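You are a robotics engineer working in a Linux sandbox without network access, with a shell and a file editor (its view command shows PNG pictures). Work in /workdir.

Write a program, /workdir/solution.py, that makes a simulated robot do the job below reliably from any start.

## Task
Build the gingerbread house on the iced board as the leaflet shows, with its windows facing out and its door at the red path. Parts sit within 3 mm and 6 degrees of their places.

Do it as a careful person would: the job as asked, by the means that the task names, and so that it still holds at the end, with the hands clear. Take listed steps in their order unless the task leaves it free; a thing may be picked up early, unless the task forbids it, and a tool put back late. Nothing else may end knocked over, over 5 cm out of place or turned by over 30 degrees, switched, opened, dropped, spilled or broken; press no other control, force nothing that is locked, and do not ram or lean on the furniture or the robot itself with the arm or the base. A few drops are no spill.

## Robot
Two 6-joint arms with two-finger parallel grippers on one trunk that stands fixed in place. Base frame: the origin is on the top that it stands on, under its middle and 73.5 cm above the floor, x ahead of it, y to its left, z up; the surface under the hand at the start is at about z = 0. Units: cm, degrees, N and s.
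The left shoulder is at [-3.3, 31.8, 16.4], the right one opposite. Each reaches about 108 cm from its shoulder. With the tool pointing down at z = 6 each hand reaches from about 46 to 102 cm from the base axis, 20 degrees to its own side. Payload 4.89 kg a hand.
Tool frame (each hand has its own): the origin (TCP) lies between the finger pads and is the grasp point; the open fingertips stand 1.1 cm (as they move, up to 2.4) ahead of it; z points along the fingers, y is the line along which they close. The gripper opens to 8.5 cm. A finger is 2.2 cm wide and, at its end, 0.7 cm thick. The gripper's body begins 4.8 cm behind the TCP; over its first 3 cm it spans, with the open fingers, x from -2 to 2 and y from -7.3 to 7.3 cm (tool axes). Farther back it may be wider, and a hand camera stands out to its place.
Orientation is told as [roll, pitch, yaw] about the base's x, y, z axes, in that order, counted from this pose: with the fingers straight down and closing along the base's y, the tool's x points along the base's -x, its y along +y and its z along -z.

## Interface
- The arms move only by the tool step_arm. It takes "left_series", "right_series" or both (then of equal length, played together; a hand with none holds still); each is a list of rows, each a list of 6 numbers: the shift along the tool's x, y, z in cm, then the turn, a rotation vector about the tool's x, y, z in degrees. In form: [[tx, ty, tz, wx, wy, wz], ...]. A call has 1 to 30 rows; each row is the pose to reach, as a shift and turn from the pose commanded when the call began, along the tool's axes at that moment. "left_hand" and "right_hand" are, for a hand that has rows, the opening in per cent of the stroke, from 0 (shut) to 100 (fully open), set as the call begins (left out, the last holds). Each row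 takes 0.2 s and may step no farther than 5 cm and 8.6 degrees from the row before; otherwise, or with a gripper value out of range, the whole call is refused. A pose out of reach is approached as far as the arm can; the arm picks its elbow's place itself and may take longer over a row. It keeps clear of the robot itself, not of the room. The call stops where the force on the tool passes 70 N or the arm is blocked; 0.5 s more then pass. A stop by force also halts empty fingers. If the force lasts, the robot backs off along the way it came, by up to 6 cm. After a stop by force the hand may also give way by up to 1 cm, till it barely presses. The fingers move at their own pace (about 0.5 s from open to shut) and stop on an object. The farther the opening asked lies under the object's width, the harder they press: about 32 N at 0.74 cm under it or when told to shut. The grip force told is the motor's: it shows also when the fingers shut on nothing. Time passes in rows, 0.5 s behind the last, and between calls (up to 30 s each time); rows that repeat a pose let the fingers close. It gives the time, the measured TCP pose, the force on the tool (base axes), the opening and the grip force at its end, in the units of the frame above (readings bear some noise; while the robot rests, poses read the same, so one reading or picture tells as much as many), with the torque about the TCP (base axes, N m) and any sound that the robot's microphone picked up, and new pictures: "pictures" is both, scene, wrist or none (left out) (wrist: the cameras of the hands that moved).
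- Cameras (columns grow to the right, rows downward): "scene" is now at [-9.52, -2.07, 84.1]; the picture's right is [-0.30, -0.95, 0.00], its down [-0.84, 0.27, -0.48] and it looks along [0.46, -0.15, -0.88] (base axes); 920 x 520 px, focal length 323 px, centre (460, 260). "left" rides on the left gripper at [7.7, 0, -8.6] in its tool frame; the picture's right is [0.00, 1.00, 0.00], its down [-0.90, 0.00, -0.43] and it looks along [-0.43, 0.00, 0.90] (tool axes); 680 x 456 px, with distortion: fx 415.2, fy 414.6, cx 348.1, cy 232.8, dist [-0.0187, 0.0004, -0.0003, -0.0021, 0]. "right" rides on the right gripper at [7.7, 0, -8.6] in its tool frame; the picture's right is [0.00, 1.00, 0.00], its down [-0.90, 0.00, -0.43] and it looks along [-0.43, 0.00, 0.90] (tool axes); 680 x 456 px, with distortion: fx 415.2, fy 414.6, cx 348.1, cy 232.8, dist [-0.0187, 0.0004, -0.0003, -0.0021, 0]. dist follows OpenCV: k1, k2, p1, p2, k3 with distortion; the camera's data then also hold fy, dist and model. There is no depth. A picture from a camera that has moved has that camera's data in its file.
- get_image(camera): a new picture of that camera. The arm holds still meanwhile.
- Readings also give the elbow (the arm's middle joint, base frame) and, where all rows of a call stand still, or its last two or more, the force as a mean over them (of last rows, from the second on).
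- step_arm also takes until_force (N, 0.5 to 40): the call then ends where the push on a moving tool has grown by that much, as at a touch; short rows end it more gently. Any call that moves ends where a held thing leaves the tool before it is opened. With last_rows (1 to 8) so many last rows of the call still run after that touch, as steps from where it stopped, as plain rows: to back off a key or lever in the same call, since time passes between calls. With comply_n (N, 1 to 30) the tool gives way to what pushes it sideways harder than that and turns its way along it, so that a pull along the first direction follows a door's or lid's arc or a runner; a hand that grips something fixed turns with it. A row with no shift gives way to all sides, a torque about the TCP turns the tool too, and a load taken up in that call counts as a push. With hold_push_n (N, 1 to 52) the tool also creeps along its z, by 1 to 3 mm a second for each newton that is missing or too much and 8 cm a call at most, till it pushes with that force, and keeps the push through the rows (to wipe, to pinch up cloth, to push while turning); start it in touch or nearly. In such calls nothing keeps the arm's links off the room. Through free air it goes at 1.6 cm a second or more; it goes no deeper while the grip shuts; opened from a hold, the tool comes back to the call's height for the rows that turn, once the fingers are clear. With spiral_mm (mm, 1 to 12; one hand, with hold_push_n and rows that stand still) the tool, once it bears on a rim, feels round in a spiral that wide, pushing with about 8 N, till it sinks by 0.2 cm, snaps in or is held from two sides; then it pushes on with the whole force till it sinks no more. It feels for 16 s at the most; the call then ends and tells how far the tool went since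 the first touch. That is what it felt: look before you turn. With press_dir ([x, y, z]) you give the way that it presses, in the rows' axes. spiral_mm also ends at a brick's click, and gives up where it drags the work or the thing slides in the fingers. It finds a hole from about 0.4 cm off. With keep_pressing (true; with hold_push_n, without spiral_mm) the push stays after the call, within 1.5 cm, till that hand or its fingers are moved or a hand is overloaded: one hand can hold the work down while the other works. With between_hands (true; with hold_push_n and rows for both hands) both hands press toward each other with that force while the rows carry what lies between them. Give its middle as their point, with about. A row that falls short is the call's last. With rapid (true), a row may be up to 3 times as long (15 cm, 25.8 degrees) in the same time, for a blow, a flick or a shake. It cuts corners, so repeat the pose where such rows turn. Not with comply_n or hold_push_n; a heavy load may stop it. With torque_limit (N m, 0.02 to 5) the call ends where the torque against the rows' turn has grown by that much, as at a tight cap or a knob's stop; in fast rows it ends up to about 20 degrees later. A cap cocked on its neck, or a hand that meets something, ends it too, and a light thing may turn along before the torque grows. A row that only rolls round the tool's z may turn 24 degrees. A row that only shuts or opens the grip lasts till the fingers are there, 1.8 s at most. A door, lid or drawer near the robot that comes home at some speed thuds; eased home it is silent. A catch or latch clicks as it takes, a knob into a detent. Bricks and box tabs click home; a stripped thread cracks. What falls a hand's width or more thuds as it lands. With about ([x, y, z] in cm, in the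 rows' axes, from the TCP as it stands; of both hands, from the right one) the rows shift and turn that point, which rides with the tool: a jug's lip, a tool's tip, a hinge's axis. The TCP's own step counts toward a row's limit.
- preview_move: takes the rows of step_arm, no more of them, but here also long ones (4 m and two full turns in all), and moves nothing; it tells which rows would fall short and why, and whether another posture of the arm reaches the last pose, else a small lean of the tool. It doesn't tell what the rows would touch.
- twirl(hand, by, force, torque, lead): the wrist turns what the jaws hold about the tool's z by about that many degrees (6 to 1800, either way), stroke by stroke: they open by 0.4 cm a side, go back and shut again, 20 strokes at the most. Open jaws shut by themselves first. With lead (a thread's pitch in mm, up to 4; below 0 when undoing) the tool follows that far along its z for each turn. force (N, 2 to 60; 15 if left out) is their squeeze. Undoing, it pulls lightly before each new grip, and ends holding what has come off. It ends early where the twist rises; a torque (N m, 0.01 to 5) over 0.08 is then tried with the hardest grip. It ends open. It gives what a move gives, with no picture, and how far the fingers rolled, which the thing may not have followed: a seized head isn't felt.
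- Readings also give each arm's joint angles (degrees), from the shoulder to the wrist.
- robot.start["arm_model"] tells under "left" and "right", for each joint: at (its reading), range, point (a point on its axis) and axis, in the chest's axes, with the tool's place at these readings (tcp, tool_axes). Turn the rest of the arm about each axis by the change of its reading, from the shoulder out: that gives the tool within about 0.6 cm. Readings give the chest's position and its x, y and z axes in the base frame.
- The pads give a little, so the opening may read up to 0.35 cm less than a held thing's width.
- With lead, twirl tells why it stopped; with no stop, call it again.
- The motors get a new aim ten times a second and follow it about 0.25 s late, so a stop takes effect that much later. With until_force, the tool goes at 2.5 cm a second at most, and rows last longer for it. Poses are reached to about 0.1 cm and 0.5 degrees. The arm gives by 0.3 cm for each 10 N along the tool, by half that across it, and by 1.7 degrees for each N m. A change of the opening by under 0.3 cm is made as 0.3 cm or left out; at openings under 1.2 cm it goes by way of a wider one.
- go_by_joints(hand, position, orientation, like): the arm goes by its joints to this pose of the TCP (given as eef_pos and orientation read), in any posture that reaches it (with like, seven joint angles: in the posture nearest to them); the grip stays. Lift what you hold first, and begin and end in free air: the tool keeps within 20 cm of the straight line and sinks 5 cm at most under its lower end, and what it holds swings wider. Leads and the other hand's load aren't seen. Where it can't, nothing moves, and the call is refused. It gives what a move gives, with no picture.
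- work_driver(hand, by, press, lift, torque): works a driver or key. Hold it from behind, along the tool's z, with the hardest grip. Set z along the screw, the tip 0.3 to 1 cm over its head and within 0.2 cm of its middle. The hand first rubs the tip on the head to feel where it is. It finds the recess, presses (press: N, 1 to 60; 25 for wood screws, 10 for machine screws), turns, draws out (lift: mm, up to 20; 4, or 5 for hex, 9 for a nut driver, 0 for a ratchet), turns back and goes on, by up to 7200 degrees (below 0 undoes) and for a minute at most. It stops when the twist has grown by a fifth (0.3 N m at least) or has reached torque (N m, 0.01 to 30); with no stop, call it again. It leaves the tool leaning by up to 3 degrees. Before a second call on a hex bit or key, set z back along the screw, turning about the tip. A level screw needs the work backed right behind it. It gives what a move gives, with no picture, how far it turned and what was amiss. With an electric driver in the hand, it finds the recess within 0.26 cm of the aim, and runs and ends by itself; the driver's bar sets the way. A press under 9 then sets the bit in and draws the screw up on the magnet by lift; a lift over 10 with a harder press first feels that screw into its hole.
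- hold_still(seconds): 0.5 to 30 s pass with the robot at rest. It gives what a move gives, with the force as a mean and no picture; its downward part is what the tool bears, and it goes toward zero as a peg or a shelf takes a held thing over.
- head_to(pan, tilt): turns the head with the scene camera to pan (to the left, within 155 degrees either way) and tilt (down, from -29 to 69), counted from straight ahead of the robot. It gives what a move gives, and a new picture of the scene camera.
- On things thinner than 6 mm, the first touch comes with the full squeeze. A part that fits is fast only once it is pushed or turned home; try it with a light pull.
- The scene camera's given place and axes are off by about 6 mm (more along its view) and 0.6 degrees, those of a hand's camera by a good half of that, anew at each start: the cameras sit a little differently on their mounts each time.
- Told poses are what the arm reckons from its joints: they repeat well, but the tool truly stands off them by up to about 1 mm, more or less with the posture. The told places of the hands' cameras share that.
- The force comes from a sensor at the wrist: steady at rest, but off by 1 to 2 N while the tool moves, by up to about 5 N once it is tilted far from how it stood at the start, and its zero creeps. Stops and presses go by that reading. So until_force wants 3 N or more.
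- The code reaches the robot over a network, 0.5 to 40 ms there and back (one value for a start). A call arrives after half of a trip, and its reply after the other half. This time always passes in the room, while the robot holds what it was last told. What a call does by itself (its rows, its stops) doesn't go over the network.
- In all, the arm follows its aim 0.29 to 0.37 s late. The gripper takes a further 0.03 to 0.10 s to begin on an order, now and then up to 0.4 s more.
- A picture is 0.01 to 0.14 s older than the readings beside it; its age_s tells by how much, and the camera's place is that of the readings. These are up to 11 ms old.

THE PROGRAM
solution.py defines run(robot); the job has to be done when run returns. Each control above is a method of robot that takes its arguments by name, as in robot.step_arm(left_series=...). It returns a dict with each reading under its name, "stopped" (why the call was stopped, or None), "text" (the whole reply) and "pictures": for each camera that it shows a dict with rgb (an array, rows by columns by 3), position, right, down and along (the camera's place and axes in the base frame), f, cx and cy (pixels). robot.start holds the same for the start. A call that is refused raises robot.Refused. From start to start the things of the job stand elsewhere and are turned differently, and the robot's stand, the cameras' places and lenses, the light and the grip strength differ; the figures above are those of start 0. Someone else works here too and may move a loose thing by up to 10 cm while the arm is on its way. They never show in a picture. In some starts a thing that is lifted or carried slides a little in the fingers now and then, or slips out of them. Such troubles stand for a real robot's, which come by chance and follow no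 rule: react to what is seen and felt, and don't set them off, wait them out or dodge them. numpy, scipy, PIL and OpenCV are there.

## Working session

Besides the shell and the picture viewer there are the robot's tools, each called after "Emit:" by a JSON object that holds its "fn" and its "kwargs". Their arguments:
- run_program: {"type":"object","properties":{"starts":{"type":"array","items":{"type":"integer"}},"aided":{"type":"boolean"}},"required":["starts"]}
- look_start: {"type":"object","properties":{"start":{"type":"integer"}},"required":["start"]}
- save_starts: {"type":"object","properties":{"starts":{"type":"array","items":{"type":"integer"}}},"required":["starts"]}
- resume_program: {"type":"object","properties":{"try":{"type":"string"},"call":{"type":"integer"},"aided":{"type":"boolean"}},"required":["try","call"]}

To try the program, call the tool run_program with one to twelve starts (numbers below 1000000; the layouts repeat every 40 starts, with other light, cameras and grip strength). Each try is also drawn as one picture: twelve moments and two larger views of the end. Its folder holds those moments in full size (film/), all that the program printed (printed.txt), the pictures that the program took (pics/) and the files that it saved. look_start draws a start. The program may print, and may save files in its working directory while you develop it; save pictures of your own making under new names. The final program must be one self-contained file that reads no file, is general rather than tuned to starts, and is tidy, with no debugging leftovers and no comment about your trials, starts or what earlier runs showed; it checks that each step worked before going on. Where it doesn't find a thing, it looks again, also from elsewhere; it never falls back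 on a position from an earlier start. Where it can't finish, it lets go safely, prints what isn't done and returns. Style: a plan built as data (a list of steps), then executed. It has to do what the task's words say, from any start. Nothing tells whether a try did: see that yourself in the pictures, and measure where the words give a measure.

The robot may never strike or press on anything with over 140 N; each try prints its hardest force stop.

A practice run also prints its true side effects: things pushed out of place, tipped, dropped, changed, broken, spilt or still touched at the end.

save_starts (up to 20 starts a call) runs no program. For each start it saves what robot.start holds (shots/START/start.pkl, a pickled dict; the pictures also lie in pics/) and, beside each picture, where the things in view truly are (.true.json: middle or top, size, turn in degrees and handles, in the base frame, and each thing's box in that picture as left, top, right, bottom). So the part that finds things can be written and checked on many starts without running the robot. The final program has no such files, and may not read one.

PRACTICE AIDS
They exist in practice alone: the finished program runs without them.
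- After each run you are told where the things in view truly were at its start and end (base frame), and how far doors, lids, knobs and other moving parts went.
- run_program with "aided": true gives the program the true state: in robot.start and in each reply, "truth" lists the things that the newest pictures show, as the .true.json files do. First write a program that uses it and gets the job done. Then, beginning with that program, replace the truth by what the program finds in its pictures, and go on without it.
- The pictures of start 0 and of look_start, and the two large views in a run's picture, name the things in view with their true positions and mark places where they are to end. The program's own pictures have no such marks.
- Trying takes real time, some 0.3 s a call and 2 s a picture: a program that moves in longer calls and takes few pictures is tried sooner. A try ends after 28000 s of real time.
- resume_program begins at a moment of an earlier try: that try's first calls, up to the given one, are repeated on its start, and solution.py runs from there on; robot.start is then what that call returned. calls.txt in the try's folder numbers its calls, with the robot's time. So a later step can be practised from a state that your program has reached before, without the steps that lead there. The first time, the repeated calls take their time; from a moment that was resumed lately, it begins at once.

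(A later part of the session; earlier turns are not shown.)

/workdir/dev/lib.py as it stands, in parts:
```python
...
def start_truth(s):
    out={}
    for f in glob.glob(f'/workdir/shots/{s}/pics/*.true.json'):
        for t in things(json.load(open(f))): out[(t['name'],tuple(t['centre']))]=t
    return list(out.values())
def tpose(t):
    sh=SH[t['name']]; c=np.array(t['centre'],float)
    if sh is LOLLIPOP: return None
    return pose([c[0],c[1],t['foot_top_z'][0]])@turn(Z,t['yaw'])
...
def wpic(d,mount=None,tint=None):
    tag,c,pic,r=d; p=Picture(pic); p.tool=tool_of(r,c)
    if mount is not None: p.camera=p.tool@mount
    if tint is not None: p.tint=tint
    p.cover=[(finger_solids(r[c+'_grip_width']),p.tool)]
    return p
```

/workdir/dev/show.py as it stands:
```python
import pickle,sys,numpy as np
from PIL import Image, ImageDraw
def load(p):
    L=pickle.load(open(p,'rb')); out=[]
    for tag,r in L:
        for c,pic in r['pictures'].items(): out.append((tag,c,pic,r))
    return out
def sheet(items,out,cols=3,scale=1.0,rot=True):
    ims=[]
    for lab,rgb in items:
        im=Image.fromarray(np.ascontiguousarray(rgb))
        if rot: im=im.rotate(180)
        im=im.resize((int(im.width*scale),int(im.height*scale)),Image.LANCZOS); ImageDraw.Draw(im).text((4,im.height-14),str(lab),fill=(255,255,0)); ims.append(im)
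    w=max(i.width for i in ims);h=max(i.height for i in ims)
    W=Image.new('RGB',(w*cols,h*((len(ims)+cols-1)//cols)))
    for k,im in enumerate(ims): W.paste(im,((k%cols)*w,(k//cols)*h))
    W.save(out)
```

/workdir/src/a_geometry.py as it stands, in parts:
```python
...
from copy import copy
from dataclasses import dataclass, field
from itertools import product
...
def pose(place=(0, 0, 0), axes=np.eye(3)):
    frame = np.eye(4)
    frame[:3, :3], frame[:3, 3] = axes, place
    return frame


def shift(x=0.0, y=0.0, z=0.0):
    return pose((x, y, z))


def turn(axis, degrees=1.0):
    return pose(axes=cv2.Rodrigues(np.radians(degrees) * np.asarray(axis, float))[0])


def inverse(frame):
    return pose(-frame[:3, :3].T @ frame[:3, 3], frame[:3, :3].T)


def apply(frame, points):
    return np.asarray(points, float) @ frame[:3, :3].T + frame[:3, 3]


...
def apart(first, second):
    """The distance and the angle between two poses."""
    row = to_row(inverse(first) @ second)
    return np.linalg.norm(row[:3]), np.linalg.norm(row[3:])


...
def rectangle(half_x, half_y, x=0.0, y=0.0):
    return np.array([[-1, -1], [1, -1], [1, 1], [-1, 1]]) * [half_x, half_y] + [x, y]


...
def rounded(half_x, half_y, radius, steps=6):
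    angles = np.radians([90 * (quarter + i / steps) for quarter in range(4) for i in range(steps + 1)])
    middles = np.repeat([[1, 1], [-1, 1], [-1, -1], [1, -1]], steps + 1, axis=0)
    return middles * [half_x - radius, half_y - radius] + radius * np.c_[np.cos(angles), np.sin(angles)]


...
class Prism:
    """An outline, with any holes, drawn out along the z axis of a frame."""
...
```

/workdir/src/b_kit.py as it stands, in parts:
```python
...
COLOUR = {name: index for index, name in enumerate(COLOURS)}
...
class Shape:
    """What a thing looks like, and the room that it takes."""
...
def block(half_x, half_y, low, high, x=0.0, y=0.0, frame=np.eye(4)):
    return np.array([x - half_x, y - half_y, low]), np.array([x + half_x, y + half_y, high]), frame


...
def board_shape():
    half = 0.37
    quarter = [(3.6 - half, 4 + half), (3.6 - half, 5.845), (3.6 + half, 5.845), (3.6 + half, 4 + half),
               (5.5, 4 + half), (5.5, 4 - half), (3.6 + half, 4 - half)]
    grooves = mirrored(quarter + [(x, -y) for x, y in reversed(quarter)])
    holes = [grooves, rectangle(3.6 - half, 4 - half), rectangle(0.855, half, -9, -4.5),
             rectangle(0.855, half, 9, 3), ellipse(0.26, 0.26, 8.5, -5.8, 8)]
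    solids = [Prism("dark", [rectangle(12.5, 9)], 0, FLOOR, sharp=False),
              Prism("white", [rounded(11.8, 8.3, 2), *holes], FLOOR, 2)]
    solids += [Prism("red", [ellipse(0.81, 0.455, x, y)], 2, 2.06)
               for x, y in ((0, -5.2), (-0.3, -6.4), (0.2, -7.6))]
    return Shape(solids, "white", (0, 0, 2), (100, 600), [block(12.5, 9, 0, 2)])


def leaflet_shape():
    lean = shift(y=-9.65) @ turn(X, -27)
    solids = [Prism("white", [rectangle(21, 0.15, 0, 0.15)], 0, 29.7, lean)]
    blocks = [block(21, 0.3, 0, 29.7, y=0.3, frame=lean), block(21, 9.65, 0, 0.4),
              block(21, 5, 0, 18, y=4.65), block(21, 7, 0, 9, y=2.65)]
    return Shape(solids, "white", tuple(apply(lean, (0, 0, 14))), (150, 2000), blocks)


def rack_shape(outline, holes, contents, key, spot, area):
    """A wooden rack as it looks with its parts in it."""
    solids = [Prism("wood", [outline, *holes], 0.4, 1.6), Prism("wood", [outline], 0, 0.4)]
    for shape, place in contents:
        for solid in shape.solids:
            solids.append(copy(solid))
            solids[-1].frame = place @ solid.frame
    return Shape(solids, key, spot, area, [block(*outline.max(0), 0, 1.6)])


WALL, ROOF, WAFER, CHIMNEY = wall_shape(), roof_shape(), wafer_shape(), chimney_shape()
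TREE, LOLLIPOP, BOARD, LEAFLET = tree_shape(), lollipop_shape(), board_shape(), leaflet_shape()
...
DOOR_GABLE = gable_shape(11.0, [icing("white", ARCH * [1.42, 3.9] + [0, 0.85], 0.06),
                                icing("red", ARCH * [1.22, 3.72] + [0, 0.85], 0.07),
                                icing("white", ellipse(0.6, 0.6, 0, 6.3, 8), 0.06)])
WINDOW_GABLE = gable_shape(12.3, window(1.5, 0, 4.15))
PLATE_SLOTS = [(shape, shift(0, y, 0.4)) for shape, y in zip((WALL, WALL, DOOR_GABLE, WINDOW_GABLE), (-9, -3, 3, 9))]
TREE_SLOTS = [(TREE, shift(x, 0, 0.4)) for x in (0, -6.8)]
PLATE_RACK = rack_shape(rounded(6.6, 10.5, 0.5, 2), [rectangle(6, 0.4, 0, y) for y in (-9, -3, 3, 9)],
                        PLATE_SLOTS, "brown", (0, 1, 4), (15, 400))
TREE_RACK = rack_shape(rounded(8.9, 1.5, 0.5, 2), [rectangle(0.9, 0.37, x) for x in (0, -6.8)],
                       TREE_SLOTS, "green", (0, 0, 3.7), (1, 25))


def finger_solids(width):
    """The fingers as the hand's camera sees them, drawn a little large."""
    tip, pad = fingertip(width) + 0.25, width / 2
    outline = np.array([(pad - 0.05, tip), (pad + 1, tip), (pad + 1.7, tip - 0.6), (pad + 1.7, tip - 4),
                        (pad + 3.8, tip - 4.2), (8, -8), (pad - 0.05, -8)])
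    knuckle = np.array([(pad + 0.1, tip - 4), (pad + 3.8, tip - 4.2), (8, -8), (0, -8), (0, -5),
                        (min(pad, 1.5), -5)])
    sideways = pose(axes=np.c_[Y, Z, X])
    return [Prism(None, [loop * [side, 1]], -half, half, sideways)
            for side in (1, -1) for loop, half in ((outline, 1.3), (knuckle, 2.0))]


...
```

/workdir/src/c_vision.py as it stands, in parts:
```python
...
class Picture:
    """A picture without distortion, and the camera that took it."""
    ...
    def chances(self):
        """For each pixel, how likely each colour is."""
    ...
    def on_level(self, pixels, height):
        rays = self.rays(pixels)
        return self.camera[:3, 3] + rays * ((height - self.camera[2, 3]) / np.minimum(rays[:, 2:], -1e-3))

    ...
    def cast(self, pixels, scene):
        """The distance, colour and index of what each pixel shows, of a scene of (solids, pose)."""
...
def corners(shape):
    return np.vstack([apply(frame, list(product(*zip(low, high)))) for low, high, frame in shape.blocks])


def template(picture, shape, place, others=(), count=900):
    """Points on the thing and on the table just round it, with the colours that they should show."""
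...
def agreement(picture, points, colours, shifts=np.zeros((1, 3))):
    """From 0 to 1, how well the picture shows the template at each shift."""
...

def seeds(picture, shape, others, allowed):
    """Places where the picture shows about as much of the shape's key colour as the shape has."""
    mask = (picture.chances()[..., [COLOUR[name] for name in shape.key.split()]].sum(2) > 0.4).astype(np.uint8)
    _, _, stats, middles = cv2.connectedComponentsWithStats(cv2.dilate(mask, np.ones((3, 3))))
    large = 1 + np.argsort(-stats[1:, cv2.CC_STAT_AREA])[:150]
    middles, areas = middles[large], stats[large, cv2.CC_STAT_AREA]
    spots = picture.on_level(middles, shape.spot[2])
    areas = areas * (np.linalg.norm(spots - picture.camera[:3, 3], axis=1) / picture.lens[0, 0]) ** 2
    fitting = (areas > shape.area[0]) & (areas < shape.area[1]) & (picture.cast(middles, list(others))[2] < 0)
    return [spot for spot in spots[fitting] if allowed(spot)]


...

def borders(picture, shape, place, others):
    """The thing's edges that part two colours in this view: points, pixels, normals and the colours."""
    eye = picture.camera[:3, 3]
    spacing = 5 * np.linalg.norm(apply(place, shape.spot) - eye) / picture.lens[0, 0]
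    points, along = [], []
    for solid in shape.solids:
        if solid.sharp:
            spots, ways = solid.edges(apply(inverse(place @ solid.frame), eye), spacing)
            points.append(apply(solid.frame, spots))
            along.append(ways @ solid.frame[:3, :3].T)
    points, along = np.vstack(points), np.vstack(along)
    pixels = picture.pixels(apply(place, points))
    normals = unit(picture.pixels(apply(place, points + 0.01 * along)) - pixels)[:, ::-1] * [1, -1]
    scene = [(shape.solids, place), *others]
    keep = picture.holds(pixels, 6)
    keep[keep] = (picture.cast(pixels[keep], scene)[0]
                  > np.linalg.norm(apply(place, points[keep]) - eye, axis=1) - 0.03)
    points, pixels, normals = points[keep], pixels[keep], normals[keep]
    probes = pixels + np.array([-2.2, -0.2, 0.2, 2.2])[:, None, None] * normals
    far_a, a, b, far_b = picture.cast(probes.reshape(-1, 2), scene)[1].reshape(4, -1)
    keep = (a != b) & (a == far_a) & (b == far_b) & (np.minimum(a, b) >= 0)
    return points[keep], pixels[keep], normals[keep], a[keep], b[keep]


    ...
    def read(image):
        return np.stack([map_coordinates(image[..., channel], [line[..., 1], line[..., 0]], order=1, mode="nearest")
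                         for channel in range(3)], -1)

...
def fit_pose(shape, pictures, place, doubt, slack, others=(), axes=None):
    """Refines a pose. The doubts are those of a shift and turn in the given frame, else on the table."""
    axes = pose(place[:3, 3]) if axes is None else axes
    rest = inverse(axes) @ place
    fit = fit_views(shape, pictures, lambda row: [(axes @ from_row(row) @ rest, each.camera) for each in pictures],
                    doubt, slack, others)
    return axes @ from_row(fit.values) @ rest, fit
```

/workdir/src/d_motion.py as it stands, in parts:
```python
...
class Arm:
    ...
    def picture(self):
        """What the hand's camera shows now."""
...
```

```bash
cd /workdir && df -h . | tail -1 && python - <<'EOF'
import re
p='src/b_kit.py'; s=open(p).read()
a=s.index('def rack_shape'); b=s.index('WALL, ROOF, WAFER')
s=s[:a]+'''def rack_shape(outline, holes, key, spot, area):
    solids = [Prism("wood", [outline, *holes], 0.4, 1.6), Prism("wood", [outline], 0, 0.4)]
    return Shape(solids, key, spot, area, [block(*outline.max(0), 0, 1.6)])


def loaded(holder, contents):
    """The shape of a rack or the board with parts, given as (shape, pose), on it."""
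    whole = replace(holder, solids=list(holder.solids), blocks=list(holder.blocks))
    for shape, place in contents:
        whole.blocks += [(low, high, place @ frame) for low, high, frame in shape.blocks]
        for solid in shape.solids:
            whole.solids.append(copy(solid))
            whole.solids[-1].frame = place @ solid.frame
    return whole


'''+s[b:]
a=s.index('PLATE_SLOTS = '); b=s.index('def finger_solids')
s=s[:a]+'''PLATE_RACK = rack_shape(rounded(6.6, 10.5, 0.5, 2), [rectangle(6, 0.4, 0, y) for y in (-9, -3, 3, 9)],
                        "brown", (0, 1, 4), (15, 400))
TREE_RACK = rack_shape(rounded(8.9, 1.5, 0.5, 2), [rectangle(0.9, 0.37, x) for x in (0, -6.8)],
                       "green", (0, 0, 3.7), (1, 25))


'''+s[b:]
s=s.replace('"white", (0, 0, 2), (100, 600)','"white", (0, 0, 2), (100, np.inf)').replace('(150, 2000), blocks)','(150, np.inf), blocks)')
s=s.replace('tuple(apply(lean, (0, 0, 14)))','tuple(apply(lean, (0, 0, 4)))')
open(p,'w').write(s)
p='src/a_geometry.py'; s=open(p).read()
s=s.replace('from dataclasses import dataclass, field','from dataclasses import dataclass, replace')
open(p,'w').write(s)
p='src/c_vision.py'; s=open(p).read()
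a=s.index('def seeds'); b=s.index('def borders')
s=s[:a]+'''def seeds(picture, shape, others, region):
    """Places in the region where the picture shows about as much of the shape's key colour as the shape has."""
    mask = (picture.chances()[..., [COLOUR[name] for name in shape.key.split()]].sum(2) > 0.4).astype(np.uint8)
    _, labels, stats, pixels = cv2.connectedComponentsWithStats(cv2.dilate(mask, np.ones((3, 3))))
    patches = np.arange(len(stats))
    if shape.area[1] == np.inf:             # its colour may run into its surroundings
        pixels = picture.pixels(region.grid(6, shape.spot[2]))
        pixels = pixels[picture.holds(pixels)]
        patches = labels[pixels[:, 1].astype(int), pixels[:, 0].astype(int)]
    spots = picture.on_level(pixels, shape.spot[2])
    scale = np.linalg.norm(spots - picture.camera[:3, 3], axis=1) / picture.lens[0, 0]
    areas = stats[patches, cv2.CC_STAT_AREA] * scale ** 2
    fitting = (patches > 0) & (areas > shape.area[0]) & (areas < shape.area[1]) & region.holds(spots)
    return spots[fitting][picture.cast(pixels[fitting], list(others))[2] < 0]


@dataclass
class Region:
    """A rectangle on the table."""
    frame: np.ndarray
    low: tuple
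    high: tuple

    def holds(self, points):
        local = apply(inverse(self.frame), points)[..., :2]
        return ((local >= self.low) & (local <= self.high)).all(-1)

    def grid(self, spacing, height=0.0):
        lines = [np.arange(low + spacing / 2, high, spacing) for low, high in zip(self.low, self.high)]
        return apply(self.frame, list(product(*lines, [0]))) * [1, 1, 0] + height * Z


def search(picture, shape, rests, region, others=()):
    """Where in the region the picture may show the shape: (agreement, pose), the best first."""
    def best_near(place, span, count):
        steps = np.linspace(-span, span, 7)
        shifts = np.array(list(product(steps, steps, [0])))
        marks = agreement(picture, *template(picture, shape, place, others, count), shifts)
        return marks.max(), pose(shifts[marks.argmax()]) @ place

    rough, found, size = [], [], min(np.ptp(corners(shape), axis=0).max(), 25)
    for spot in seeds(picture, shape, others, region):
        tries = [best_near(shift(*(spot - apply(place, shape.spot))[:2]) @ place, 0.3 + size / 9, 400)
                 for rest in rests for place in rest]
        rough += sorted(tries, key=lambda pair: -pair[0])[:4]
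    for mark, place in sorted(rough, key=lambda pair: -pair[0])[:12]:
        for scale in (1, 0.5, 0.25) if mark > 0.25 else ():
            pivot = pose(apply(place, shape.spot))
            mark, place = max((best_near(pivot @ turn(Z, yaw * scale) @ inverse(pivot) @ place,
                                         scale * (0.2 + size / 18), 900) for yaw in (0, -7, 7)),
                              key=lambda pair: pair[0])
        found.append((mark, place))
    return sorted(found, key=lambda pair: -pair[0])


'''+s[b:]
s=s.replace('''for rest in rests for place in rest]''','''for place in rests]''')
open(p,'w').write(s)
EOF
cat > dev/t4.py <<'EOF'
exec(open('/workdir/dev/lib.py').read())
PR=loaded(PLATE_RACK,[(shape, shift(0, y, 0.4)) for shape, y in zip((WALL, WALL, DOOR_GABLE, WINDOW_GABLE), (-9, -3, 3, 9))])
TR=loaded(TREE_RACK,[(TREE, shift(x, 0, 0.4)) for x in (0, -6.8)])
for s in map(int,sys.argv[1:]):
    D=load(f'runs/009_start{s}/log.pkl'); T=start_truth(s)
    w=min([t['centre'] for t in T if t['name']=='gingerbread wall']); rack=shift(w[0]+9,w[1])@turn(Z,-90)
    b=[t for t in T if t['name']=='iced stone board'][0]; lf=[t for t in T if t['name']=='gingerbread leaflet']
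    truth={'rack':rack,'trees':shift(w[0]+20,w[1]-47)@turn(Z,-90),'board':tpose(b),'leaflet':tpose(lf[0]) if lf else rack@shift(22,24)}
    for d in D:
        if d[0] not in('scene','survey'): continue
        p=Picture(d[2]) if d[1]=='scene' else wpic(d)
        for n,sh,reg,yaws in (('rack',PR,Region(np.eye(4),(10,-70),(70,40)),range(0,360,20)),('board',BOARD,Region(rack,(8,-15),(45,20)),range(0,360,20)),('leaflet',LEAFLET,Region(rack,(0,8),(45,26)),(-90,)),('trees',TR,Region(rack,(10,-40),(61,35)),range(0,360,20))):
            t=time.process_time(); oth=[] if n=='rack' else [(PR.solids,rack)]
            F=search(p,sh,[turn(Z,y) for y in yaws],reg,oth); out=[]; seen=[]
            for m,T0 in F:
                if any(apart(T0,x)[0]<2.5 and apart(T0,x)[1]<20 for x in seen): continue
                seen.append(T0)
                T1,f=fit_pose(sh,[p],T0,[1,1,.4,.3,.3,4],1.0,oth)
                e=apart(T1,truth[n]); out.append(f'{m:.2f}/{agreement(p,*template(p,sh,T1,oth,3000))[0]:.2f}/{f.share:.2f} e{e[0]:.1f},{e[1]:.0f}')
                if len(out)==3: break
            print(s,d[1],n,f'{time.process_time()-t:.1f}s',' | '.join(out))
EOF
python dev/t4.py 0 9 > /tmp/o1 & python dev/t4.py 31 11; wait; cat /tmp/o1
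```

```text
/dev/vda        252G  2.0G   80G   3% /
31 scene rack 1.9s 0.60/0.59/0.71 e1.0,0 | 0.60/0.60/0.43 e0.9,180 | 0.53/0.52/0.34 e5.2,180
31 scene board 2.8s 0.69/0.68/0.91 e1.2,1 | 0.66/0.66/0.42 e1.3,180
31 scene leaflet 0.9s 0.50/0.49/0.17 e13.2,6 | 0.50/0.49/0.50 e4.0,2 | 0.46/0.45/0.03 e11.2,12
31 scene trees 1.1s 0.62/0.62/0.80 e1.1,1 | 0.52/0.51/0.67 e1.0,179 | 0.47/0.44/0.48 e5.8,179
31 left rack 1.9s 0.65/0.63/0.57 e0.3,180 | 0.63/0.63/0.96 e0.3,0 | 0.56/0.54/0.63 e5.8,180
31 left board 1.8s 0.56/0.53/0.36 e4.6,90 | 0.52/0.50/0.18 e4.6,90 | 0.50/0.48/0.06 e24.9,165
31 left leaflet 0.5s 0.68/0.64/0.12 e7.7,7 | 0.66/0.68/0.64 e7.4,1 | 0.60/0.56/0.08 e12.3,4
31 left trees 0.2s 0.20/0.17/0.14 e39.0,51 | 0.19/0.19/0.31 e38.5,1 | 0.18/0.11/0.04 e37.0,31
31 right rack 1.5s 0.68/0.67/0.60 e0.4,180 | 0.66/0.67/0.90 e0.3,0 | 0.52/0.50/0.42 e6.3,180
31 right board 2.3s 0.75/0.76/0.86 e0.6,1 | 0.71/0.71/0.63 e0.6,179 | 0.50/0.48/0.15 e5.2,91
31 right leaflet 1.0s 0.70/0.71/0.81 e5.0,1 | 0.67/0.64/0.50 e16.0,1 | 0.66/0.62/0.55 e12.3,1
31 right trees 0.8s 0.48/0.46/0.51 e6.7,180 | 0.41/0.40/0.40 e6.7,0 | 0.36/0.35/0.08 e5.0,48
11 scene rack 2.1s 0.66/0.66/0.84 e1.5,0 | 0.63/0.63/0.49 e1.5,180 | 0.54/0.54/0.37 e7.0,180
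11 scene board 2.7s 0.72/0.71/0.97 e1.3,0 | 0.68/0.68/0.63 e1.2,180 | 0.55/0.55/0.16 e6.1,90
11 scene leaflet 0.9s 0.52/0.50/0.58 e1.3,0 | 0.50/0.48/0.14 e2.1,0 | 0.46/0.44/0.03 e10.6,14
11 scene trees 0.9s 0.61/0.61/0.85 e1.7,0 | 0.54/0.53/0.62 e1.7,180 | 0.53/0.52/0.46 e8.2,180
11 left rack 1.9s 0.69/0.67/0.38 e0.4,180 | 0.68/0.68/0.88 e0.5,1 | 0.55/0.52/0.36 e6.3,180
11 left board 2.3s 0.74/0.75/0.84 e0.8,1 | 0.72/0.73/0.62 e0.8,179
11 left leaflet 0.9s 0.72/0.73/0.94 e0.9,0 | 0.68/0.67/0.77 e11.5,0 | 0.67/0.66/0.64 e7.6,0
11 left trees 1.4s 0.66/0.63/0.90 e0.8,0 | 0.55/0.53/0.77 e0.8,180 | 0.54/0.53/0.56 e6.1,180
11 right rack 1.9s 0.44/0.40/0.12 e45.6,163 | 0.43/0.41/0.04 e44.3,117 | 0.42/0.38/0.12 e45.8,22
11 right board 2.4s 0.69/0.73/0.65 e0.6,0 | 0.64/0.70/0.41 e0.6,180 | 0.61/0.59/0.14 e1.5,11
11 right leaflet 0.8s 0.66/0.67/0.89 e0.6,0 | 0.59/0.57/0.68 e6.5,0 | 0.58/0.55/0.56 e10.7,0
11 right trees 1.3s 0.68/0.69/0.93 e0.6,0 | 0.59/0.55/0.58 e6.6,180 | 0.57/0.55/0.74 e0.5,180
0 scene rack 2.0s 0.59/0.59/0.82 e0.8,0 | 0.59/0.58/0.51 e0.5,179 | 0.51/0.51/0.40 e6.1,179
0 scene board 2.9s 0.69/0.69/0.86 e0.6,1 | 0.68/0.68/0.55 e0.6,180 | 0.57/0.55/0.07 e1.9,157
0 scene leaflet 1.0s 0.51/0.52/0.57 e0.7,0 | 0.49/0.50/0.08 e4.9,4 | 0.46/0.47/0.04 e6.1,8
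0 scene trees 1.1s 0.60/0.61/0.92 e0.2,0 | 0.54/0.53/0.68 e0.3,180 | 0.50/0.45/0.18 e18.6,82
0 left rack 2.1s 0.66/0.65/0.36 e0.3,180 | 0.66/0.66/0.86 e0.3,0 | 0.56/0.54/0.37 e5.7,180
0 left board 2.5s 0.79/0.80/0.81 e0.2,1 | 0.76/0.77/0.57 e0.2,179
0 left leaflet 0.7s 0.75/0.72/0.68 e4.9,0 | 0.74/0.73/0.59 e12.1,0 | 0.74/0.71/0.91 e0.5,0
0 left trees 1.1s 0.64/0.63/0.94 e0.2,0 | 0.53/0.52/0.82 e0.2,180 | 0.52/0.49/0.12 e16.6,119
0 right rack 1.0s 0.40/0.39/0.02 e47.8,169 | 0.39/0.39/0.07 e46.4,161 | 0.38/0.37/0.04 e48.5,14
0 right board 2.5s 0.77/0.76/0.78 e0.4,0 | 0.76/0.74/0.57 e0.4,180
0 right leaflet 0.7s 0.72/0.69/0.87 e0.7,1 | 0.63/0.62/0.60 e6.7,1 | 0.62/0.59/0.57 e11.5,1
0 right trees 1.1s 0.65/0.64/0.92 e0.5,0 | 0.57/0.54/0.76 e0.5,180 | 0.51/0.49/0.54 e6.7,180
9 scene rack 1.7s 0.62/0.62/0.50 e1.3,179 | 0.59/0.62/0.71 e1.1,0 | 0.56/0.55/0.35 e4.7,179
9 scene board 2.5s 0.70/0.68/0.91 e1.7,2 | 0.67/0.67/0.46 e1.8,179
9 scene leaflet 0.9s 0.50/0.49/0.05 e13.3,6 | 0.49/0.48/0.11 e4.7,8 | 0.48/0.48/0.13 e3.8,9
9 scene trees 0.6s 0.58/0.57/0.81 e1.9,0 | 0.47/0.45/0.68 e1.8,179 | 0.44/0.43/0.36 e5.4,179
9 left rack 2.1s 0.65/0.62/0.95 e0.7,0 | 0.64/0.63/0.51 e0.8,180 | 0.51/0.50/0.38 e5.7,180
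9 left board 0.9s 0.50/0.47/0.04 e24.0,156 | 0.49/0.46/0.09 e16.2,111 | 0.48/0.45/0.04 e19.5,112
9 left leaflet 0.4s 0.67/0.64/0.17 e9.3,7 | 0.66/0.64/0.44 e12.4,1 | 0.60/0.57/0.39 e15.6,1
9 left trees 0.2s 0.18/0.16/0.09 e37.0,170 | 0.16/0.14/0.09 e37.4,71 | 0.16/0.11/0.04 e36.8,31
9 right rack 1.9s 0.69/0.69/0.50 e0.4,180 | 0.68/0.66/0.91 e0.5,0 | 0.60/0.57/0.61 e5.6,180
9 right board 2.4s 0.75/0.75/0.80 e0.5,1 | 0.73/0.71/0.53 e0.5,179
9 right leaflet 1.0s 0.66/0.67/0.92 e3.2,0 | 0.60/0.59/0.07 e5.6,8 | 0.59/0.58/0.06 e14.3,12
9 right trees 0.5s 0.45/0.43/0.34 e6.5,175 | 0.39/0.37/0.18 e5.0,163 | 0.38/0.37/0.37 e6.5,0
```

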